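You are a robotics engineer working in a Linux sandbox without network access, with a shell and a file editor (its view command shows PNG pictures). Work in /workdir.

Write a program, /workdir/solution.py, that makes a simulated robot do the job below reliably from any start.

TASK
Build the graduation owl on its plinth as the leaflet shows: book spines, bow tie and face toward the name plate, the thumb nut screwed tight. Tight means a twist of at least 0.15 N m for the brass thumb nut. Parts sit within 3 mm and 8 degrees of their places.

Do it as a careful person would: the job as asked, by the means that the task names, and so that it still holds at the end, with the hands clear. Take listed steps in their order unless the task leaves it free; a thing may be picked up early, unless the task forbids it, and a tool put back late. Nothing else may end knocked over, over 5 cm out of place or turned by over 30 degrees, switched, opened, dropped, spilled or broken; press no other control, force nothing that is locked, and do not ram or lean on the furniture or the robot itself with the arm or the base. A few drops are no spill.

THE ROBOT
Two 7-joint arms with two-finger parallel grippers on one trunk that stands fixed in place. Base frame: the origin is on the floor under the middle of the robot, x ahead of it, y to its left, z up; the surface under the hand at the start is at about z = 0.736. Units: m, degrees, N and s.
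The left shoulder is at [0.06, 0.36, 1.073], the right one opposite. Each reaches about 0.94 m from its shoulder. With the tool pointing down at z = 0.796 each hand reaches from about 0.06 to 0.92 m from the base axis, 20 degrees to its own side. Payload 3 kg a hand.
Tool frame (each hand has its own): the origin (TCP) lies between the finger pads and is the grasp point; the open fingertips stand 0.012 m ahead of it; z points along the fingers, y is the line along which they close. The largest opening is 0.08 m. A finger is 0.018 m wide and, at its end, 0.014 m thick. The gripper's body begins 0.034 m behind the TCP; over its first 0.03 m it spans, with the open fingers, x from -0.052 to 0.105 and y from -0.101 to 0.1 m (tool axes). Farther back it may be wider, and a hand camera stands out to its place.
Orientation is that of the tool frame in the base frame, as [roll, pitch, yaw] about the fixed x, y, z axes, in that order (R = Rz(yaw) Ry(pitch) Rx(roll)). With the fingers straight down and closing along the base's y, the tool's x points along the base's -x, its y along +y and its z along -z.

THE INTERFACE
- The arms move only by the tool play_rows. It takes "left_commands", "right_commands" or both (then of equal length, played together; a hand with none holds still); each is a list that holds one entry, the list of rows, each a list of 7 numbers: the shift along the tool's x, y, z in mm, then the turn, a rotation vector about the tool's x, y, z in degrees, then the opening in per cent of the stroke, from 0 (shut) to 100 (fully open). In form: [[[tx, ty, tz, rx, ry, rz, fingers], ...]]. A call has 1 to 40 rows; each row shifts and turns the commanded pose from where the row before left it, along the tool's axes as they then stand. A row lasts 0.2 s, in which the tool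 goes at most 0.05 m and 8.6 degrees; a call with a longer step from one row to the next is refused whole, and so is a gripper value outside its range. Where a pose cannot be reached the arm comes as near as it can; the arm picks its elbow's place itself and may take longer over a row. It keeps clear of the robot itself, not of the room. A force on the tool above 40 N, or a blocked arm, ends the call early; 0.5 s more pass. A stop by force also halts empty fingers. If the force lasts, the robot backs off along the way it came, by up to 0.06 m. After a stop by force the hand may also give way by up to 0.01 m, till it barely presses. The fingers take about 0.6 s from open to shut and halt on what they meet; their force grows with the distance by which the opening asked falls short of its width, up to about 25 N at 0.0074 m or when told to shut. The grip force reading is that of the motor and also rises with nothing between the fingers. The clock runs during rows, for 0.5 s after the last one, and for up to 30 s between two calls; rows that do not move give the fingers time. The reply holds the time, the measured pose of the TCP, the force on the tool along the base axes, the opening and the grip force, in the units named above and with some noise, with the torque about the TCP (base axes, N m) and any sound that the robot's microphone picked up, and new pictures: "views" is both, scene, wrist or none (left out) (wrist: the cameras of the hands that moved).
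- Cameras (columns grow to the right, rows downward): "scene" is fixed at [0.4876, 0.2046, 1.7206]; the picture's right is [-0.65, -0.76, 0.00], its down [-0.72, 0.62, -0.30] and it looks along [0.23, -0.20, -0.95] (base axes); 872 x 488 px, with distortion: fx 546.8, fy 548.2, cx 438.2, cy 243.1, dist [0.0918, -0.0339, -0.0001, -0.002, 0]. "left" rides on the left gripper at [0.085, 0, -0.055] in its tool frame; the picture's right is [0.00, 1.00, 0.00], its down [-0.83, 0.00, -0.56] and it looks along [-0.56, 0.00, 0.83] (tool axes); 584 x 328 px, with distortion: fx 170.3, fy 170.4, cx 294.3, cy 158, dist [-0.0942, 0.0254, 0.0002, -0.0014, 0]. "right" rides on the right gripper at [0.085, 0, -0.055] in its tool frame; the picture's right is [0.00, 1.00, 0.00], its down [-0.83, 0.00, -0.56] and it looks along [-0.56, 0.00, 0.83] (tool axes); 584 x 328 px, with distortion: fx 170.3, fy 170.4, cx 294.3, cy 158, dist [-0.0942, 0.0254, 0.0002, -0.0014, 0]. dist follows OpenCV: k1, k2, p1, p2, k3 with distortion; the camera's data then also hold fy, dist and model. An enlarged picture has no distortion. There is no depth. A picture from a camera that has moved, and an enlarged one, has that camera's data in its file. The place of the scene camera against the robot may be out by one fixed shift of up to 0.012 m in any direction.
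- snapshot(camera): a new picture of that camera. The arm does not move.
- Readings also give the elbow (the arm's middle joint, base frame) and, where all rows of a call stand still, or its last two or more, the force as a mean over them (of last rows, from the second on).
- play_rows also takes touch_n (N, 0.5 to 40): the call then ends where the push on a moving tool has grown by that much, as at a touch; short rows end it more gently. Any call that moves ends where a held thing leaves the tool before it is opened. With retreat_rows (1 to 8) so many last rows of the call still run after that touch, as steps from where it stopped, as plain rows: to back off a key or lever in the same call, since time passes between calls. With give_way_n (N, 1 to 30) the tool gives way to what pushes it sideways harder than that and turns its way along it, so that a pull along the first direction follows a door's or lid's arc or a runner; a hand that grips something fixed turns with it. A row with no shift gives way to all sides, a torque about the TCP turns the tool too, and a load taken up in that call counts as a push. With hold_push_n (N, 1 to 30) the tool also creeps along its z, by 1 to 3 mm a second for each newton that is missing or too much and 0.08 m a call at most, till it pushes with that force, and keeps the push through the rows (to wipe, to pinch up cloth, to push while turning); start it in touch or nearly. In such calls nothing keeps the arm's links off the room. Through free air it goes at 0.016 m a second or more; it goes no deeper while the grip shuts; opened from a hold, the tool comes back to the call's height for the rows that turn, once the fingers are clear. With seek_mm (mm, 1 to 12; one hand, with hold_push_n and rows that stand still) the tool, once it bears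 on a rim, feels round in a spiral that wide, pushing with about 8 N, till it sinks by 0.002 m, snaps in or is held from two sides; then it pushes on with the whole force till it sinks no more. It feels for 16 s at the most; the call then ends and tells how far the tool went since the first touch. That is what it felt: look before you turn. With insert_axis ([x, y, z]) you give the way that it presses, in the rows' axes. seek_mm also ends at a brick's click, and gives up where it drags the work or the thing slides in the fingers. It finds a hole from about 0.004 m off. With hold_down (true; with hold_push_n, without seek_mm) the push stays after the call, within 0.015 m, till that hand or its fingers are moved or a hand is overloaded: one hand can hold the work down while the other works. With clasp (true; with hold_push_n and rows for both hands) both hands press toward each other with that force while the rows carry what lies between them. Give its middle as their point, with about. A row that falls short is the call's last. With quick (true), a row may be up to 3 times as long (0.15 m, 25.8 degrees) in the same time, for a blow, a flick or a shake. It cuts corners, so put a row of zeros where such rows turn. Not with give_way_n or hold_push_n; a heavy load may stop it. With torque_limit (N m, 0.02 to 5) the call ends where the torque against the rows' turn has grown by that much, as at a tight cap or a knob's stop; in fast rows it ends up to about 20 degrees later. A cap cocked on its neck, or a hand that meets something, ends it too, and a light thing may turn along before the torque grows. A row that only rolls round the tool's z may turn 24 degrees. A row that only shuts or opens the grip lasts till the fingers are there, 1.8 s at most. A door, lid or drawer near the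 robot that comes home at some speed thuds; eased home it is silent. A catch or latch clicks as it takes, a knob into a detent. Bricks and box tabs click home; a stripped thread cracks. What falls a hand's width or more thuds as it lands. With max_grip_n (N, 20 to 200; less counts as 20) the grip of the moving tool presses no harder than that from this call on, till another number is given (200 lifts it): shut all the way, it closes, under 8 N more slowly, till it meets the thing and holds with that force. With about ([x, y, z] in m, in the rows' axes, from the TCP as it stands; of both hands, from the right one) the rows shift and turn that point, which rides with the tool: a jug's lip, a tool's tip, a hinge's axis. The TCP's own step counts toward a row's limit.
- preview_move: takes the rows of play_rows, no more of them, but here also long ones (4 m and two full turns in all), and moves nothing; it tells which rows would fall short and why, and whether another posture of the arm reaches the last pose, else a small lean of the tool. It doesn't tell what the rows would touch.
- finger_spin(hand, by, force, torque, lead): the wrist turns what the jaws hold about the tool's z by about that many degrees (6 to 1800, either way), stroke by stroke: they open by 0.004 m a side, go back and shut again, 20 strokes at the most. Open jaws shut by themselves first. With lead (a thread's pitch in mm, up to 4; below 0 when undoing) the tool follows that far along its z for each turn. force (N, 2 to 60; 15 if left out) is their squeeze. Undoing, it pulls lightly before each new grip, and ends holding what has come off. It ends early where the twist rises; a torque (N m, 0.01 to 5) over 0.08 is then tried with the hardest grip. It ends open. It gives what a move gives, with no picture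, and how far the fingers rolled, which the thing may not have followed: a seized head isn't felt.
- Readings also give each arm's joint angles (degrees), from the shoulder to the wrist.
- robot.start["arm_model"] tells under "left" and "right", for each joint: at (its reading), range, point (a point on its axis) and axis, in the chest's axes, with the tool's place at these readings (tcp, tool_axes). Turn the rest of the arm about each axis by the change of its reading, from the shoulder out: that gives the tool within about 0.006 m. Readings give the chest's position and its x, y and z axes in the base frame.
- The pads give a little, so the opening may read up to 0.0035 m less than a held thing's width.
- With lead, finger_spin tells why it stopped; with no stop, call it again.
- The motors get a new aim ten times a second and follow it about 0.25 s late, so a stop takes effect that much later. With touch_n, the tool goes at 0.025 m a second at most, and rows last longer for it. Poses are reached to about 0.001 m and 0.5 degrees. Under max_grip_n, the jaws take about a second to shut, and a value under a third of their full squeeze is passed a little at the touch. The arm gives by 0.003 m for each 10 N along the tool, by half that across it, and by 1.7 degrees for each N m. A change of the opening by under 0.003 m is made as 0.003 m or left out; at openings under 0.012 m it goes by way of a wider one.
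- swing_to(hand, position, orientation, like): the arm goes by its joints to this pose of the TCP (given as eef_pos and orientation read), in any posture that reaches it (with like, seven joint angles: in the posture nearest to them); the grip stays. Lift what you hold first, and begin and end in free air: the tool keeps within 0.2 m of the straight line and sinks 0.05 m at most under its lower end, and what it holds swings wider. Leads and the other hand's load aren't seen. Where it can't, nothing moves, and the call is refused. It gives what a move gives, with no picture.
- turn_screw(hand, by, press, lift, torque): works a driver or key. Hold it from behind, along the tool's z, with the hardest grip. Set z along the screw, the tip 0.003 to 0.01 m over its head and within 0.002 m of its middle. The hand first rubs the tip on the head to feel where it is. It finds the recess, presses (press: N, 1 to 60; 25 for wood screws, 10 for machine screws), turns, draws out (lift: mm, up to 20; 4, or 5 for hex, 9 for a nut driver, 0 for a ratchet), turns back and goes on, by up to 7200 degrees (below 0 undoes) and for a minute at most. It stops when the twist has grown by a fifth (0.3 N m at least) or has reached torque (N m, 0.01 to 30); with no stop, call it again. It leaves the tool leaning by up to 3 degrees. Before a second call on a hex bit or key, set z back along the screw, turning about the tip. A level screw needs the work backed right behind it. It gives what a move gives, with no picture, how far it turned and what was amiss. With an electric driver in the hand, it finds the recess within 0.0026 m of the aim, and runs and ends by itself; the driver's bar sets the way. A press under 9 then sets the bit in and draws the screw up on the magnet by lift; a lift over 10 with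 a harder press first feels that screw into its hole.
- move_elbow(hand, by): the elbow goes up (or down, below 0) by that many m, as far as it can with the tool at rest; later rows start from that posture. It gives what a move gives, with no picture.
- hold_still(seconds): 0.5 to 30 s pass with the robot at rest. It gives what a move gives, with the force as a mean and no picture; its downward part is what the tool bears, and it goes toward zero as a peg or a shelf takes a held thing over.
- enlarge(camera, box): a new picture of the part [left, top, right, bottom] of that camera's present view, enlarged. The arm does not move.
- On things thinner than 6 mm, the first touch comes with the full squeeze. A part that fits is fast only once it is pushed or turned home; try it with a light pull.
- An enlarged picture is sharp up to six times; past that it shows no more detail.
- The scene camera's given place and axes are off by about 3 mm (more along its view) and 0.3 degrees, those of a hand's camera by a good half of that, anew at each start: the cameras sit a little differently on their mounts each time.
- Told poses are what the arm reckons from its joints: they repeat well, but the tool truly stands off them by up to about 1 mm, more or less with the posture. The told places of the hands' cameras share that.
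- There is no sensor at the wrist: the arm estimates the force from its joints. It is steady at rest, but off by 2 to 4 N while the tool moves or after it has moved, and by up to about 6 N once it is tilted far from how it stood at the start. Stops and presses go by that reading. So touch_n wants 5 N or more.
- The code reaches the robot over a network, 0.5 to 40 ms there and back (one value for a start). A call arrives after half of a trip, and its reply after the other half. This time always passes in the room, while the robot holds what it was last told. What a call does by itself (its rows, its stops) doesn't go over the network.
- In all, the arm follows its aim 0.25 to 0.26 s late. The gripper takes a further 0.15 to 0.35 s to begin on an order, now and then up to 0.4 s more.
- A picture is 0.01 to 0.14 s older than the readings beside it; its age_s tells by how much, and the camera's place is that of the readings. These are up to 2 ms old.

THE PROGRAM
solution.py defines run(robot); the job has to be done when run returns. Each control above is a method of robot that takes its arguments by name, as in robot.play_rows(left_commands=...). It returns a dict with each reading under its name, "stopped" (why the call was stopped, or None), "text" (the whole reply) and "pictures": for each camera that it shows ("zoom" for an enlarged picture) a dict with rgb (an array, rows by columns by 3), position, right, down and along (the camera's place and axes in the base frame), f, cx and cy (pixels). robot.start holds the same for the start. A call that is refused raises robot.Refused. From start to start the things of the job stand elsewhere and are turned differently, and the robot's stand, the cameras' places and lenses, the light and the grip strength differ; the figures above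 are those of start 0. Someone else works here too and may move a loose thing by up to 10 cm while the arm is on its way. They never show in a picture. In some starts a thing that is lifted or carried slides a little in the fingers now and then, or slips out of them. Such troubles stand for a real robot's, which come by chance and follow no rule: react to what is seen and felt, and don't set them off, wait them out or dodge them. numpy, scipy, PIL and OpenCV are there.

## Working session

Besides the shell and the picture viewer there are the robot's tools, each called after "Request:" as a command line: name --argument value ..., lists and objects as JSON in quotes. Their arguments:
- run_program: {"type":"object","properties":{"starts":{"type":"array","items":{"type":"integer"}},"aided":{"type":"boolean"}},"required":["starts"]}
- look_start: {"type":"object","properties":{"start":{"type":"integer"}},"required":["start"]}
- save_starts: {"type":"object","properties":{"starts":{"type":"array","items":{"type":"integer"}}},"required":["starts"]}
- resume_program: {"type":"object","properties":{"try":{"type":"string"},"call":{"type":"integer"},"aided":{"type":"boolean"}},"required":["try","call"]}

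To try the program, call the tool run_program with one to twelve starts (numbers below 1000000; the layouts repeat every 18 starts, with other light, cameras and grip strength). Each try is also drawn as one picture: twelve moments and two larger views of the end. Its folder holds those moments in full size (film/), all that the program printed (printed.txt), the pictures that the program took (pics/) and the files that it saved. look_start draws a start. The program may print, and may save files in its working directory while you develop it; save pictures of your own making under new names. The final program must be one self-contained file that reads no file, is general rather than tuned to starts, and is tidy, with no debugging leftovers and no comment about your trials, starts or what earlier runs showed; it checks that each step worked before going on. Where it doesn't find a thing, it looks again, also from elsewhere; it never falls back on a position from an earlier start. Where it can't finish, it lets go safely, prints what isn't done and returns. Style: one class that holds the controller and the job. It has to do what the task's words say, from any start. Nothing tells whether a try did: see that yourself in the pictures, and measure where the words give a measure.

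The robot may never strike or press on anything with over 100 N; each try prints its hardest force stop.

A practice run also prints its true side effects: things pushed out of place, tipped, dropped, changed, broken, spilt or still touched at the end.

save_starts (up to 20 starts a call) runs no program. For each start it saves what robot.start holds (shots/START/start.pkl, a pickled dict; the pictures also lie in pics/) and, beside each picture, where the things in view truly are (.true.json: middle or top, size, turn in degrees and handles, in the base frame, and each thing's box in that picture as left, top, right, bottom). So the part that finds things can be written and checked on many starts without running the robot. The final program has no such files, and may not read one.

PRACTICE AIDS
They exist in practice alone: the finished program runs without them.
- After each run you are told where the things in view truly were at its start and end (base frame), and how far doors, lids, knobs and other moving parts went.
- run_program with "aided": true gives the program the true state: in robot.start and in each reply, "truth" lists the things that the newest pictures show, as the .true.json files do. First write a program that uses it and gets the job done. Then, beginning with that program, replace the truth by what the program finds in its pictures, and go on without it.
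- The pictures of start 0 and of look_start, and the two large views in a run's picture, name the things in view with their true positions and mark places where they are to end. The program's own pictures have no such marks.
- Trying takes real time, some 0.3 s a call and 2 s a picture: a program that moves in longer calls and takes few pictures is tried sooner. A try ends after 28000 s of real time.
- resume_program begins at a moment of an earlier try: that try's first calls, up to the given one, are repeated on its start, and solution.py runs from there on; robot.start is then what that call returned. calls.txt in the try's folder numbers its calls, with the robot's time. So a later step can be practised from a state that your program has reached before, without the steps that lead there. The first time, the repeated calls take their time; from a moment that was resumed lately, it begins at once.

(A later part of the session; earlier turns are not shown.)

```bash
cd /workdir; sed -n 400,760p src/f_job.py
```

```text
        points, middle = placed(pose, form.corners), placed(pose, form.middle[None])[0]
        wanted, options = (level(pose) @ turn(Z, bearing))[:3, 1], []
        for hand, arm in self.arms.items():
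            back = shift(*-placed(arm.mount, np.array([(0, -0.2, 1)]) * (0.12 + 1.3 * form.radius))[0])
            tools = np.array([shift(*middle) @ turn(Z, yaw) @ DOWN @ turn(Y, dip - 67) @ back for yaw in range(0, 360, 15)])
            tools = tools[np.isfinite(self.effort(hand, tools))]
            for tool, height in zip(tools, self.headroom(hand, tools, 20 * MM)):
                rise = height - tool[2, 3]
                tool = shift(z=rise) @ tool
                options.append((self.effort(hand, tool) + 4 * abs(tool[:3, 1] @ wanted) + 30 * rise
                                + 10 * self.hidden(hand, tool, points, name, *self.built)
                                + 3 * gap(tool, arm.aim)[0] + gap(tool, arm.aim)[1] / 100, hand, tool))
        cost, hand, tool = min(options, key=lambda option: option[0], default=(np.inf, None, None))
        if not np.isfinite(cost):
            return []
        self.travel(hand, tool)
        return [self.close_up(hand, name, PALETTE)]

    def examine(self, name):
        """Measures a thing from two sides, and forgets it if it is not there."""
        views = self.look_at(name, 30) + self.look_at(name, -30)
        if not views:
            return
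        (form, others), guess = self.single_out(name), self.known[name]
        centre = placed(guess, form.solids[0].corners).mean(0)
        guesses = [guess @ turn(Z, yaw) for yaw in (-20, 0, 20)]
        if name in SEATS and "book" not in name:
            guesses += turned_about(name, centre[:2], self.table.z, RESTS[name])
        quality, pose = locate(name, guesses, views, others, 6 * MM, form)
        if name in SEATS and (name in self.handled or quality < SURE):
            odd = best_of([unmask(name, pose, views, others), tumble(name, placed(guess, centre_of(form))[0], views, others, 300)])
            quality, pose = odd if odd[0] > quality + 0.07 else (quality, pose)
        if quality < FOUND:
            self.forget(name)
        else:
            self.note_resting(name, pose)

    def miss(self, name):
        self.suspects.add(name)
        raise RuntimeError(f"the {name} is not where it was")

    def measure(self, name, views, slack=(4, 4, 1, 0.5, 0.5, 10), turns=(0,)):
        """Measures a thing near its known place."""
        form, others = SHAPES[name], self.things(name)
        starts = [self.known[name] @ turn(Z, yaw) for yaw in turns]
        quality, pose = best_of(grade(form, start, views, others, slack) for start in starts)
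        if quality < SURE:
            start = sweep(form, starts, views, 10 * MM, others)[0][1]
            quality, pose = best_of([(quality, pose), grade(form, start, views, others, slack)])
        if quality < FOUND:
            self.miss(name)
        self.note(name, pose)

    def check_surroundings(self, hand, point):
        """Makes sure that the loose things round a point have not been moved."""
        view = self.overview(hand, sharp=False)
        for name in set(self.known) - {"leaflet", *self.built, *self.suspects}:
            (form, others), pose = self.single_out(name), self.known[name]
            score, area = colour_score(form, pose, view, box(1, 1, 0)[::2] * 2 * MM, others)
            if norm(pose[:3, 3] - point) < 0.22 and area > form.radius ** 2 / 3 and score.max() < -0.3 * area:
                if grade(form, pose, [self.close_up(hand, name)], others, (3, 3, 1, 1, 1, 5))[0] < FOUND / 2:
                    self.miss(name)

    def screened(self, hand, tool, name, pose):
        """The share of a thing at a pose that other things hide from a hand's camera."""
        eye, skin = (tool @ self.arms[hand].mount)[:3, 3], SHAPES[name].skin
        return (cast(self.single_out(name)[1], eye, placed(pose, skin[::len(skin) // 150]) - eye)[0] < 0.95).mean()

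    def check_grasp(self):
        """Measures the thing in the hand. Tells whether it has stayed put since the last look."""
        held = self.held
        form, tool, others = SHAPES[held.name], self.tool(held.hand), self.things(held.name)
        if self.screened(held.hand, tool, held.name, tool @ held.pose) > 0.4:
            return True
        views = [self.close_up(held.hand, held.name)]

        def attempt(start, slack):
            quality, pose = grade(form, tool @ start, views, others, slack, 3 * MM, tool)
            way, angle = gap(inv(tool) @ pose, held.prior)
            return quality - 0.015 * (max(0, angle - 3) + max(0, way / MM - 3)), inv(tool) @ pose

        quality, pose = attempt(held.prior, (1, 1, 1, 1.5, 3, 2))
        if quality < held.quality - 0.15 or not near(pose, held.prior, 1.5 * MM, 3):
            sinks = [shift(*-tool[2, :3] * depth * MM) for depth in (0, 4, 8)]
            starts = [pose] + [sink @ turn(Y, angle) @ held.prior for sink in sinks for angle in (-24, -12, 0, 12, 24)]
            loose, slid = best_of(attempt(start, (4, 1, 4, 4, 12, 4)) for start in starts)
            if loose > max(quality, FOUND - 0.1) + 0.1:
                quality, pose, held.prior = loose, slid, slid
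        held.quality = quality
        if quality < FAINT:
            raise RuntimeError(f"the {held.name} has turned in the hand")
        steady, held.pose = matches(held.name, pose, held.pose, 1.2 * MM, 6 if "wing" in held.name else 2.5), pose
        self.note(held.name, tool @ pose)
        return steady

    def sight(self, over, name, marks):
        """Measures a thing from two places beside a pose of the loaded hand, with the same turn of
        the hand, and then takes the hand there. Each of the marks is a set of points to zoom in on."""
        hand, views, rays = self.held.hand, [], []
        tool, spot = over @ inv(self.held.pose), placed(self.known[name], marks[0])
        tools = np.array([shift(*move * MM) @ tool for move in lathe([(35, 15), (60, 15), (85, 25), (60, 50)], 12)])
        tools[:, 2, 3] = self.headroom(hand, tools)
        eyes = (tools @ self.arms[hand].mount)[:, :3, 3] - spot.mean(0)
        costs = (self.effort(hand, tools) + 20 * norm(eyes, axis=1) + 20 * self.exposure(tools[:, :3, 3])
                 + [15 * self.hidden(hand, option, spot, name) for option in tools])
        for _ in range(2):
            best = np.argmin(costs + sum(12 * np.maximum(0.7 - norm(unit(eyes) - ray, axis=1), 0) for ray in rays))
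            rays.append(unit(eyes[best]))
            self.travel(hand, tools[best])
            for mark in marks:
                views.append(self.zoom(hand, placed(self.known[name], mark)))
                views[-1].screens.append((SHAPES[self.held.name], self.known[self.held.name]))
        self.measure(name, views, (3, 3, 2, 0.2, 0.2, 4))
        self.check_grasp()
        return views

    # ------------------------------------------------------------ planning

    def elbow_room(self, hand, tool, width, cloud):
        """What it costs to have the hand at a pose among other things, and how wide it may open there."""
        for cost, extra, margin in ((0, 14, 7), (2, 11, 4), (5, 8, 1.5)):
            if rise_needed(self.arm_at(hand, tool, width + extra), cloud, self.table.z - margin * MM, margin * MM) <= 0:
                return cost, width + extra
        return np.inf, width + extra

    def fall(self, hand, tool, width, cloud):
        """How far above a pose the hand has to stop and let go, to keep clear."""
        return max(0, rise_needed([(PALM, tool)], cloud, self.table.z, 3 * MM), *(
            rise_needed(self.arm_at(hand, tool, opening), cloud, self.table.z, MM) for opening in (width, width + 12)))

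    def contortion(self, hand, tool):
        """What it costs an arm to come down to a tool pose from its first posture; 0 if no joint nears its end."""
        model, over, best = self.arms[hand].model, at(z=100) @ tool, np.inf
        for way in swings(self.chest @ kinematics(model, np.array(model["at"]))[0], over):
            miss, spare, _ = rehearse(model, model["at"], inv(self.chest) @ [*way[::2], blend(over, tool, 0.5), tool])
            best = min(best, max(0, miss[-3:].max() / MM - 2) + max(0, 4 - spare[-3:, 3:].min()))
            if not best:
                break
        return best

    def free_spots(self, name, count):
        """Well spread, handy places on the bare table with room for a thing."""
        own = widen(relief([(SHAPES[name], self.known[name])]), 8 * MM) > 0
        taken = relief(self.single_out(name)[1]) > 0
        room = ndimage.distance_transform_edt((self.table.bare | own & (not self.held)) & ~taken) * CELL
        merit = np.minimum(room, 0.09) - 0.25 * abs(GRID[..., 0] - 0.66) - 0.08 * abs(GRID[..., 1])
        needed, out = min(norm(np.ptp(SHAPES[name].corners, axis=0)[:2]) / 2, 0.05) + 12 * MM, self.exposure(GRID)
        merit = np.where((room > needed) & (out < 0.14), merit - 0.3 * out - np.maximum(out - 0.06, 0), -np.inf)
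        spots = []
        while len(spots) < count and np.isfinite(merit.max()):
            spots.append(GRID[np.unravel_index(merit.argmax(), merit.shape)])
            merit[norm(GRID - spots[-1], axis=-1) < 0.08] = -np.inf
        return spots

    def stops(self, name):
        """Places where a part may be put down to be gripped anew, and what each costs."""
        wing, upright = "wing" in name, max(RESTS[name][name == "tassel":], key=lambda rest: rest[2, 2])
        rests = list(zip(RESTS[name][1:], (3, 2))) if wing else [(upright, 0)]  # a wing: tab up or down
        places = [(self.known["stand"] @ at(0, -30, 58) @ hook, 1) for hook in HOOKS if wing and "stand" in self.known]
        places += [(place, price + 40 * self.exposure(spot)) for spot in self.free_spots(name, 5)
                   for rest, price in rests for place in turned_about(name, spot, self.table.z, [rest])[::2]]
        return [place for place, _ in places], [price for _, price in places]

    def rate(self, grips, places):
        """For each place of a thing, each hand and each grip: the arm's effort there and on its way up."""
        places, poses = np.reshape(places, (-1, 4, 4)), np.array([grip.pose for grip in grips])
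        lowest = np.transpose([(placed(grip.pose, hand_shape(min(80, round(grip.width + 8))).corners)
                                @ places[:, 2, :3].T).min(0) + places[:, 2, 3] for grip in grips])
        place, grip = np.nonzero(lowest > self.table.z)
        tools, costs = places[place] @ poses[grip], np.full((len(places), 2, len(grips)), np.inf)
        lifted = tools.copy()
        lifted[:, 2, 3] = self.table.z + (POST + 40) * MM
        for side, hand in enumerate(HANDS):
            costs[place, side, grip] = np.maximum(self.effort(hand, tools), self.effort(hand, lifted))
        return costs.reshape(len(places), 2 * len(grips))

    def plan(self, name, goals, grips=None):
        """The cheapest way to bring a thing to one of some poses: its cost and its first move.
        What hinders a grip at a place is worked out only once it lies on the cheapest route."""
        held, cloud = self.held, self.cloud(name)
        grips = list(grips or clear_of_table(name, shift(z=-self.table.z) @ self.known[name]))
        grips += [Record(pose=inv(held.pose), width=held.width, cost=0)] if held else []
        options = [(hand, grip) for hand in HANDS for grip in grips]
        gripping = np.array([grip.cost + 3 * self.tried[hand, grip.pose.tobytes()] for hand, grip in options], float)
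        places, checked = [self.known[name], *goals], set()
        costs = self.rate(grips, places) + UNCHECKED
        if held:
            costs[0] = [0 if hand == held.hand and grip is grips[-1] else np.inf for hand, grip in options]
            gripping[len(grips) - 1::len(grips)] = np.inf
            checked.add((0, costs[0].argmin()))
        ends, direct = 1 + len(goals), True
        while True:
            cost, route = cheapest_route(costs[0] + (0 if held else gripping), costs[ends:], costs[1:ends], gripping)
            if direct and cost > REGRIP + 3 * UNCHECKED:
                stops, prices = self.stops(name)
                costs = np.vstack([costs, self.rate(grips, stops) + np.reshape(prices, (-1, 1)) / 2 + UNCHECKED])
                places, direct = places + stops, False
                continue
            if not np.isfinite(cost):
                return Record(cost=cost)
            visits = [0] + [ends + stop for _, stop in route[:-1]] + [1 + route[-1][1]]
            fresh = {(place, option) for k, (option, _) in enumerate(route) for place in visits[k:k + 2]} - checked
            if not fresh:
                hand, grip = options[route[0][0]]
                return Record(cost=cost, hand=hand, grip=grip, goal=places[visits[1]], last=len(route) == 1)
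            for place, option in fresh:
                hand, grip = options[option]
                fits = held and grip is grips[-1] or slips_over(self.single_out(name)[0], places[place], grip)
                final = place < ends and places[place] is not places[0]
                costs[place, option] += (self.hindrance(name, places[place], hand, grip, cloud, final) - UNCHECKED
                                         if fits else np.inf)
            checked |= fresh

    def hindrance(self, name, place, hand, grip, cloud, final):
        """What the things around and the ends of the joints add to the cost of a grip on a thing at a place."""
        tool = place @ grip.pose
        if final and name == "nut" and tool[2, 2] > -0.997:
            return np.inf
        if final and "wing" in name and not self.held:  # it turns a little as it is gripped: keep well off the post
            cloud = np.vstack([cloud, placed(self.known["plinth"], lathe([(10, 176), (8, POST + 6)]) * MM)])
        if final:
            fall = self.fall(hand, tool, grip.width, cloud) / MM
            cost = fall / FALLS.get(name, 3) if fall < LONGEST_FALLS.get(name, 70) - (0 if self.held else 2) else np.inf
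        else:
            cost = self.elbow_room(hand, tool, grip.width, cloud)[0]
        if cost < 50:
            cost += 20 * max(0, self.screened(hand, at(z=20) @ tool, name, at(z=20) @ place) - 0.1 - 0.3 * final * ("wing" not in name))
            cost += self.contortion(hand, tool) if self.effort(hand, tool) > 0.7 else 0
        return cost

    # ------------------------------------------------------------ handling

    def approach(self, name, hand, grip):
        """Looks at a thing and puts the open fingers round it, unless it is too far from where it was taken to be."""
        planned, views = self.known[name], []
        self.arms[hand].jaws = min(80, self.elbow_room(hand, planned @ grip.pose, grip.width, self.cloud(name))[1])
        self.travel(hand, at(z=100) @ planned @ grip.pose)
        self.check_surroundings(hand, planned[:3, 3])
        slack = (4, 4, 2, 4, 4, 10) if "wing" in name or planned[2, 2] < 0.999 else (4, 4, 2, 0.5, 0.5, 10)
        views.append(self.close_up(hand, name))
        self.measure(name, views, slack, (-10, 0, 10))
        if not near(self.known[name], planned, 7 * MM, 15):
            return False
        self.travel(hand, at(z=45) @ self.known[name] @ grip.pose)
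        views.append(self.close_up(hand, name))
        self.measure(name, views, slack, (-6, 0, 6))
        if grade(SHAPES[name], self.known[name], views[1:], self.things(name), (1, 1, 1, 1, 1, 2))[0] < FAINT:
            self.miss(name)
        self.note_resting(name, self.known[name])
        self.tried[hand, grip.pose.tobytes()] += 1
        if np.isinf(self.elbow_room(hand, at(z=1) @ self.known[name] @ grip.pose, grip.width, self.cloud(name))[0]):
            return False
        self.reach(hand, [at(z=height) @ self.known[name] @ grip.pose for height in (30, 0)], touch_n=TOUCH)
        return True

    def pick(self, name, hand, grip):
        """Grips a thing and lifts it."""
        if not self.approach(name, hand, grip):
            return
        pose = self.known[name]
        self.squeeze(hand)
        self.handled.add(name)
        width, prior = self.opening(hand) + 1, inv(self.tool(hand)) @ pose
        if 3.5 < width < grip.width + 5:
            self.held = Record(name=name, hand=hand, width=width, prior=prior, pose=prior, quality=SURE)
        if not self.held or width < grip.width - 5:
            self.suspects.add(name)
            raise RuntimeError(f"the fingers did not close on the {name} as they should")
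        self.table.bare |= widen(relief([(SHAPES[name], pose)], self.table.z + 5 * MM), 5 * MM) > 0
        self.reach(hand, [at(z=20) @ pose @ grip.pose], pace=8)
        self.check_grasp()

    def lower(self, goal, height, touch=TOUCH):
        """Brings the held thing gently to a height in millimetres over a pose, or till it touches.
        Gives the height that it got to."""
        self.follow(self.held.hand, [at(z=height) @ goal @ inv(self.held.pose)], touch_n=touch)
        return (self.known[self.held.name][2, 3] - goal[2, 3]) / MM

    def hover(self, goal, height):
        """Holds the thing in the hand exactly over a pose."""
        self.travel(self.held.hand, at(z=height + 6) @ goal @ inv(self.held.pose))
        for _ in range(4):
            steady = self.check_grasp()
            self.reach(self.held.hand, [at(z=height) @ goal @ inv(self.held.pose)], pace=5)
            if steady:
                return

    def release(self, extra=11):
        """Opens the fingers by some millimetres and lifts the hand off the thing."""
        held, self.held = self.held, None
        self.set_jaws(held.hand, held.width + extra)
        self.reach(held.hand, [at(z=45) @ self.tool(held.hand)], pace=15)

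    def put_down(self, goal):
        """Sets the held thing on the table, or a wing in the stand."""
        name = self.held.name
        if placed(goal, SHAPES[name].corners)[:, 2].min() > self.table.z + 8 * MM:
            return self.insert("stand", inv(self.known["stand"]) @ goal, HOOK_MARKS, 14, 8)
        self.hover(goal, 8)
        if self.lower(goal, 0) > 4:
            raise RuntimeError(f"something is in the way of the {name}")
        self.release()
        self.note(name, goal)

    def insert(self, base, seat, marks, entry, depth):
        """Lowers the held part to its seat on another thing. It meets that thing at a height entry
        over the seat, and has found its way in once it is lower by depth; both in millimetres.
        The part stays in the hand if that, on a close look, has no room to set it down."""
        held = self.held
        for _ in range(3):
            self.sight(at(z=entry + 5) @ self.known[base] @ seat, base, marks)
            goal = self.known[base] @ seat
            self.hover(goal, entry + 4)
            stop = self.fall(held.hand, goal @ inv(held.pose), held.width, self.cloud(held.name)) / MM
            if stop >= LONGEST_FALLS.get(held.name, 70):
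                return
            inside = max(entry - depth, stop)
            if self.lower(goal, inside) < inside + 2 and (
                    self.check_grasp() or matches(held.name, self.known[held.name], at(z=inside) @ goal, 2.5 * MM, 10)):
                if self.lower(goal, stop) > stop + 10:  # it binds till it has turned a little in the fingers
                    self.lower(goal, stop, 2 * TOUCH)
                self.release()
                self.known[held.name] = goal
                return
            self.reach(held.hand, [at(z=entry + 12) @ goal @ inv(held.pose)], pace=10)
        raise RuntimeError(f"the {held.name} does not go onto the {base}")

    def screw_on(self, seat):
        """Sets the held nut on the end of the thread and screws it down."""
        self.sight(at(z=14) @ self.known["plinth"] @ seat, "plinth", POST_MARKS)
        goal = self.known["plinth"] @ seat
        self.hover(goal, 12)
        self.lower(goal, 6, 5)
        hand, self.held, self.known["nut"] = self.held.hand, None, goal
        self.tighten(hand)

    def tighten(self, hand):
        """Screws the nut between the fingers down, with the tassel in its place. It is tight once it has twice
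        running borne the twist asked for without following: it forces the jaws apart or takes the owl along."""
        for tolerance in (3.5, 4, 5, 6.5):
            self.spin_down(hand)
            self.view_tassel(hand)
            if near(self.built["tassel"], OWL["tassel"], 5 * MM, tolerance):
                break
            self.straddle(hand, KNOB)
            self.spin(hand, by=-150, lead=-PITCH)
            self.straighten_tassel(hand)
            self.straddle(hand, KNOB)
        else:
            raise RuntimeError("the tassel does not stay in its place")
        signs, depth, seat = 0, PRESSES[0], self.built["tassel"]
        for _ in range(16):
            twist, spread = self.nip_up(hand, depth)
            signs = (signs + 1) * ((self.follow_owl(hand) > 8 or spread > 0.7) and twist > TWIST)
            depth, self.tight = PRESSES[1] if signs else depth, signs == 2
            dragged = rotvec(inv(self.built["tassel"]) @ seat)[2]
            if dragged > 3:
                self.rub_back(hand, min(1.4 * dragged, 10))
            if self.tight:
                return self.reach(hand, [at(z=35) @ self.tool(hand)], pace=15)
        raise RuntimeError("the nut does not get tight")
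```

```bash
cd /workdir; sed -n 760,1120p src/f_job.py
```

```text
        raise RuntimeError("the nut does not get tight")

    def spin(self, hand, **how):
        self.reading = self.robot.finger_spin(hand=hand, force=15, **how)
        self.arms[hand].aim, self.arms[hand].jaws = self.tool(hand), 36

    def spin_down(self, hand):
        """Spins the nut till its twist rises twice running or the owl turns along."""
        arm, stops = self.arms[hand], 0
        for _ in range(20):
            self.spin(hand, by=40 if stops else 450, torque=SNUG, lead=PITCH)
            stops = (stops + 1) * ("twist" in self.reading["text"])
            if self.follow_owl(hand) > 30 or stops == 2:
                return
            over = (self.known["tassel"] @ KNOB - arm.aim)[:3, 3]
            self.follow(hand, [shift(*over) @ level(arm.aim @ DOWN) @ DOWN])
        raise RuntimeError("the nut does not come down the thread")

    def press_board(self, hand, stroke, depth):
        """Presses the owl to the table with the open fingertips on both sides of the tassel's cord, ready for a
        clockwise stroke. They lean, so that their ridges cannot catch under the nut. Gives the rows for one
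        millimetre down and for one degree of the stroke."""
        middle = self.known["tassel"] @ at(z=14)
        strokes = [[middle @ turn(Z, yaw + side * stroke / 2) @ DOWN @ turn(Y, lean) for side in (1, -1)]
                   for yaw in (0, 180) for lean in (20, -20)]
        start = min(strokes, key=lambda ends: sum(min(self.effort(hand, end), 9) + self.best_way(hand, end)[0]
                                                  for end in ends))[0]
        sink, screw = np.kron(np.eye(2), -start[2, :3])
        self.travel(hand, at(z=25) @ start)
        self.reach(hand, [at(z=6) @ start], touch_n=TOUCH)
        self.follow(hand, [start], pace=4)
        self.play(hand, [depth / 2 * sink] * 2)
        return sink, screw

    def nip_up(self, hand, depth):
        """Turns the nut on by one flat. Gives the twist felt and the millimetres by which it forced the jaws apart."""
        arm, torques, openings = self.arms[hand], [], []
        sink, screw = self.press_board(hand, FLAT, depth)
        arm.jaws = 0
        self.play(hand, [STILL] * 3)
        for _ in range(5):
            self.play(hand, [FLAT / 10 * screw] * 2)
            torques.append(self.reading[hand + "_wrist_torque"][2])
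            openings.append(self.opening(hand))
        arm.jaws = 36
        self.play(hand, [STILL] * 4)
        twist = max(torques) - self.reading[hand + "_wrist_torque"][2]
        self.play(hand, [-(depth + 8) * sink])
        arm.aim = self.tool(hand)
        return twist, max(openings - np.minimum.accumulate(openings))

    def rub_back(self, hand, degrees):
        """Turns the mortarboard back, which the fingertips drag along within its play on the post."""
        arm = self.arms[hand]
        arm.jaws = 44
        sink, screw = self.press_board(hand, -degrees, PRESSES[2])
        self.play(hand, [-degrees / 4 * screw] * 4 + [STILL] * 2 + [-(PRESSES[2] + 8) * sink])
        arm.aim, arm.jaws = self.tool(hand), 36
        self.follow_owl(hand)

    def straddle(self, hand, place):
        """Brings the open fingers down on both sides of a place on the tassel."""
        tools = [self.known["tassel"] @ place @ turn(Z, yaw) @ DOWN for yaw in (0, 180)]
        tool = min(tools, key=lambda tool: min(self.effort(hand, tool), 9) + self.best_way(hand, tool)[0])
        self.travel(hand, at(z=30) @ tool)
        self.reach(hand, [tool], touch_n=TOUCH)

    def view_tassel(self, hand):
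        self.straddle(hand, at(25, 0, 55))
        self.follow_owl(hand)

    def straighten_tassel(self, hand):
        """Leads the tassel back to its place, with its knot loosely between the fingers."""
        self.view_tassel(hand)
        self.straddle(hand, at(3, 0, 4) @ KNOT)
        for opening in (23, 19, 15.5, 12):
            self.set_jaws(hand, opening)
        start, goal = self.known["tassel"], self.places("tassel")[0]
        self.reach(hand, [blend(start, goal, share / 4) @ inv(start) @ self.arms[hand].aim for share in range(5)], pace=2)
        self.set_jaws(hand, 36)
        self.note("tassel", goal)

    def follow_owl(self, hand):
        """Measures the owl and its tassel anew under a hand at the nut. Gives the degrees that the owl has turned."""
        before, tassel, nut = self.known["plinth"], level(self.known["tassel"]), [(SHAPES["nut"], self.known["nut"])]
        views = [self.overview(hand, sharp=False), self.zoom(hand, placed(tassel, lathe([(50, 0)]) * MM))]
        swing = tassel_swing(tassel, views, nut, 8)
        guess = sweep(self.owl, [before @ turn(Z, swing + yaw) for yaw in range(-88, 90, 4)], views, 8 * MM, nut, cells=50)[0][1]
        self.note("plinth", fit(self.owl, guess, views, (4, 4, 0.1, 0.1, 0.1, 5), nut, 6 * MM)[0])
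        self.note("plinth", level(fit(SHAPES["plinth"], self.known["plinth"], views, (0.3, 0.3, 0.1, 0.1, 0.1, 5),
                                      self.things("plinth"), 6 * MM)[0]))
        self.known["nut"] = self.known["plinth"] @ OWL["nut"]
        tassel = shift(*(self.known["tassel"] - tassel)[:3, 3]) @ tassel
        tassel = tassel @ turn(Z, tassel_swing(tassel, views, self.things("tassel"), 0))
        quality, seen = grade(SHAPES["tassel"], tassel, views, self.things("tassel"), (2, 2, 1, 0.1, 0.1, 4))
        if quality > FOUND:
            x, y, _ = (inv(tassel) @ seen @ KNOT)[:3, 3]
            self.note("tassel", tassel @ turn(Z, np.degrees(np.arctan2(y, x))))
        return gap(before, self.known["plinth"])[1]

    def mount(self, goal):
        """Puts the held part in its place on the owl and checks it there, unless the hand has no room."""
        name, hand, seat = self.held.name, self.held.hand, inv(self.known["plinth"]) @ goal
        if "wing" in name:
            self.insert("body", inv(OWL["body"]) @ seat, SLOT_MARKS, 14, 8)
        elif name == "nut":
            self.screw_on(seat)
        else:
            self.insert("plinth", seat, POST_MARKS, POST - seat[2, 3] / MM, 27)
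        if self.held:
            return
        self.measure(name, [self.close_up(hand, name)], (1, 1, 3, 3, 3, 5))
        if not self.accept(name):
            raise RuntimeError(f"the {name} does not sit in its place")

    def accept(self, name):
        """Counts a part as mounted if it was last seen in its place."""
        middle = shift(*SHAPES[name].middle * ("wing" in name))
        place = inv(self.known["plinth"]) @ self.known[name] @ middle
        for seat in self.seats[name]:
            if near(place, seat @ middle, 3.5 * MM, PLAY.get(name, 7)) and (self.tight or name != "nut"):
                self.built[name] = seat
                self.note("plinth", self.known["plinth"])
                self.owl = owl_shape(self.built)
                return True
        return False

    def set_aside(self):
        """Lays the held thing on a free spot, turned so that it comes to lie well."""
        held, cloud = self.held, self.cloud(self.held.name)
        spots = [shift(*spot, self.table.z) @ turn(Z, yaw) for spot in self.free_spots(held.name, 8)
                 for yaw in range(0, 360, 30)]
        tools, costs = landings(held.name, held.pose)
        tools = np.reshape(spots, (-1, 1, 4, 4)) @ tools
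        costs = costs + self.effort(held.hand, tools) + np.linspace(0, 3, len(spots))[:, None]
        for tool in tools[np.isfinite(costs)][np.argsort(costs[np.isfinite(costs)])]:
            if self.elbow_room(held.hand, tool, held.width + 9, cloud)[0] < 3 and not self.contortion(held.hand, tool):
                self.travel(held.hand, at(z=30) @ tool)
                self.lower(tool @ held.pose, 0, 6)
                self.release(20)
                return self.forget(held.name)
        raise RuntimeError(f"there is no room to lay the {held.name} down")

    def recover(self):
        """Gets the hands clear and empty after a failed step."""
        for hand in HANDS:
            if not self.held and self.arms[hand].jaws < self.opening(hand) - 1:
                self.set_jaws(hand, self.opening(hand) + 10)
            if self.tool(hand)[2, 3] < HIGH - 0.06:
                self.follow(hand, [at(z=50) @ self.tool(hand)], pace=15)
        if self.held:
            self.set_aside()

    # ------------------------------------------------------------ the steps

    def bring(self, name, goals, limit=np.inf):
        """Gets a thing into a hand that can take it to one of the poses that goals() gives, by way of other
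        places if it has to be gripped anew. Gives that pose, or None where the way costs more than a limit."""
        for _ in range(14):
            if name not in self.known:
                self.survey(name)
            if name not in self.known:
                raise RuntimeError(f"the {name} is not to be seen")
            move = self.plan(name, goals())
            if self.held and np.isinf(move.cost):
                self.set_aside()
            elif not self.held and move.cost >= limit:
                return None
            elif not self.held:
                self.pick(name, move.hand, move.grip)
            elif move.last:
                return move.goal
            else:
                self.put_down(move.goal)
                limit -= REGRIP
        raise RuntimeError(f"the {name} could not be gripped well")

    def places(self, name):
        return [self.known["plinth"] @ seat for seat in self.seats[name]]

    def add(self, name):
        """Mounts a part; where that is awkward, other things are moved first."""
        if name in self.known:
            if name == "nut" and near(self.known[name], self.places(name)[0], 12 * MM, 180):
                move = self.plan(name, [self.known[name]], seating_grips(name))
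                if np.isfinite(move.cost) and self.approach(name, move.hand, move.grip):
                    self.tighten(move.hand)
            if self.accept(name):
                return
        limit = AWKWARD
        for _ in range(8):
            goal = self.bring(name, lambda: self.places(name), limit)
            up = self.known[name][2]
            if goal is not None:
                self.mount(goal)
            elif np.isinf(limit) or max(up[2], up[0] * ("wing" in name)) < 0.85:
                self.fish_out(name)
            elif not (self.clear_way(self.loose(name), name, self.places(name)) or self.bring_in_reach(name, "nut")):
                limit = np.inf
            if name in self.built:
                return
        raise RuntimeError(f"no grip takes the {name} to its place")

    def shift_to(self, name, goals):
        """Puts a thing at one of some poses on the table, if it can."""
        goal = self.bring(name, lambda: goals) if goals else None
        if goal is not None:
            self.put_down(goal)
        return goal is not None

    def loose(self, but):
        return [name for name in SEATS if name in self.known and name not in (but, *self.built)]

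    def plan_without(self, others, name, goals, grips=None):
        """The plan for a part if some other things were not there."""
        known = dict(self.known)
        for other in others:
            self.forget(other)
        move = self.plan(name, goals, grips)
        self.known = known
        return move

    def arm_in(self, name, move):
        """The arm at the beginning and at the end of a move."""
        return [piece for pose in (self.known[name], move.goal)
                for piece in self.arm_at(move.hand, pose @ move.grip.pose, move.grip.width + 14)]

    def clear_way(self, others, name, goals, grips=None):
        """Moves the one of some things that hinders a good grip on a part most. Tells whether it did."""
        move = self.plan_without(others, name, goals, grips)
        if move.cost >= (np.inf if grips else AWKWARD):
            return False
        arm = self.arm_in(name, move)
        others = [other for other in others if meets(arm, other, self.known[other], 7 * MM)]
        return any(self.shift_to(other, [place for place in self.stops(other)[0] if not meets(arm, other, place)])
                   for other in sorted(others, key=lambda other: self.plan_without([other], name, goals, grips).cost))

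    def fish_out(self, name):
        """Picks up anyhow a part that has tipped over or is hemmed in, and lays it down better.
        Where no grip is free, a neighbour is moved away first."""
        goals, grips = [self.known[name]], list(makeshift_grips(name, self.known[name], self.table.z))
        move = self.plan(name, goals, grips)
        if np.isfinite(move.cost):
            self.pick(name, move.hand, move.grip)
        elif not self.clear_way(self.loose(name) + ["plinth"] * ("tassel" not in self.built), name, goals, grips):
            raise RuntimeError(f"no grip is free on the {name}")
        if self.held:
            self.set_aside()

    def outlook(self, place, names, limit=np.inf):
        """What it would cost, up to a limit, to mount some parts in turn with the plinth at a place."""
        known, built, total = dict(self.known), dict(self.built), 0
        for name in names:
            if total < limit:
                self.note("plinth", place)
                cost = self.plan(name, self.places(name)).cost
                if cost > AWKWARD:  # it helps if only loose parts are in the way, or if it can at least be fetched
                    cost = min(cost, AWKWARD + self.plan_without(self.loose(name), name, self.places(name)).cost,
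                               2 * AWKWARD + self.plan(name, [self.known[name]]).cost)
                total += min(cost, 3 * AWKWARD)
                self.built[name] = self.seats[name][0]
        self.known, self.built = known, built
        return total

    def haulage(self, place, cloud):
        """What it costs to carry the plinth to a place: the farther and higher, and the more cramped there, the more."""
        here, form = self.known["plinth"], SHAPES["plinth"]
        rise = rise_needed([(form, blend(here, place, share)) for share in np.linspace(0, 1, 7)], cloud, self.table.z, 12 * MM)
        way, angle = gap(here, place)
        return (REGRIP + 200 * rise + 30 * way + angle / 60 + 60 * self.exposure(place[:3, 3])
                + 4 * (rise_needed([(form, place)], cloud, 0, 30 * MM) > 0))

    def bring_in_reach(self, *names):
        """Turns or moves the plinth by its post if that makes some parts much easier to mount. Tells whether it did."""
        if "tassel" in self.built:
            return False
        here, cloud = self.known["plinth"], self.cloud("plinth")
        names = [name for name in names if name in self.known and name not in self.built]
        spots = [here[:2, 3] - (back, 0) for back in (0, 0.02, 0.04)] + self.free_spots("plinth", 8)
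        places = np.array([here] + [place for spot in spots for place in turned_about("plinth", spot, self.table.z, [np.eye(4)])
                                    if rise_needed([(SHAPES["plinth"], place)], cloud, 0, 8 * MM) <= 0])
        moving = np.array([0] + [self.haulage(place, cloud) for place in places[1:]])
        hopes, doubts, costs = moving.copy(), np.zeros(len(places)), np.full(len(places), np.inf)
        for name in names:
            fetch = self.plan_without(["plinth", *self.loose(name)], name, [self.known[name]])
            arm = self.arm_in(name, fetch) if np.isfinite(fetch.cost) else []
            doubts += [15 * meets(arm, "plinth", place) for place in places]
            grips = seating_grips(name)
            ends = self.rate(grips, places @ self.seats[name][0]) + [grip.cost for grip in grips] * 2
            hopes += np.minimum((ends + np.minimum(self.rate(grips, self.known[name]), 8)).min(1), 100)
        best = 0
        for _ in range(11):
            cost = moving[best] + self.plan("plinth", [places[best]]).cost if best else 0
            costs[best] = cost + self.outlook(places[best], names, costs.min() - cost)
            doubts += min(costs[best] - hopes[best], 100) * (0.2 * near(places, places[best], 0.09, 360)
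                                                             + 0.8 * near(places, places[best], 0.05, 40))
            untried = np.flatnonzero(np.isinf(costs) & (hopes + 6 < costs.min()))
            if not len(untried):
                break
            best = untried[np.argmin((hopes + doubts)[untried])]
        return bool(costs.argmin()) and self.shift_to("plinth", [places[costs.argmin()]])

    def pair_wings(self, *wings):
        """Settles which wing goes to which side, and first."""
        if not all(wing in self.known for wing in wings):
            raise RuntimeError("a wing is not to be seen")
        costs = np.minimum([[self.plan(wing, [self.known["plinth"] @ seat]).cost for seat in SEATS[wing]]
                            for wing in wings], 100)
        sides = (0, 1) if np.trace(costs) <= np.trace(costs[::-1]) else (1, 0)
        order = np.argsort(costs[(0, 1), sides])
        self.known.update(zip(wings, [self.known[wings[k]] for k in order]))
        self.seats.update(zip(wings, [[SEATS["wing"][sides[k]]] for k in order]))

    def persist(self, step, *names):
        """Tries a step on some parts several times, with a new look at everything in between."""
        self.suspects.clear()
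        self.tried.clear()
        self.setbacks.clear()
        for attempt in range(12):
            try:
                if attempt:
                    self.recover()
                    self.survey(*names)
                return step(*names)
            except Exception as trouble:
                print(f"Trouble: {trouble}.")
                self.setbacks += [self.heading] * bool(self.heading)
        raise RuntimeError("a step failed too often")

    def withdraw(self):
        """Lays down what is still in a hand and takes both hands away."""
        with suppress(Exception):
            self.recover()
        for hand in HANDS:
            with suppress(Exception):
                self.park(hand)

    def build(self):
        parts = list(SEATS)
        with suppress(Exception):
            self.persist(self.survey, *parts)
            for number, name in enumerate(parts):
                if name == "wing":
                    self.persist(self.pair_wings, "wing", "second wing")
                if name in LOOK_AHEAD:
                    self.persist(self.bring_in_reach, *parts[number:number + LOOK_AHEAD[name]])
                self.persist(self.add, name)
        self.withdraw()
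        missing = [name for name in parts if name not in self.built]
        print(f"Not done: {', '.join(missing)}." if missing else "The owl is built and its nut is tight.")


def run(robot):
    OwlBuilder(robot).build()
```

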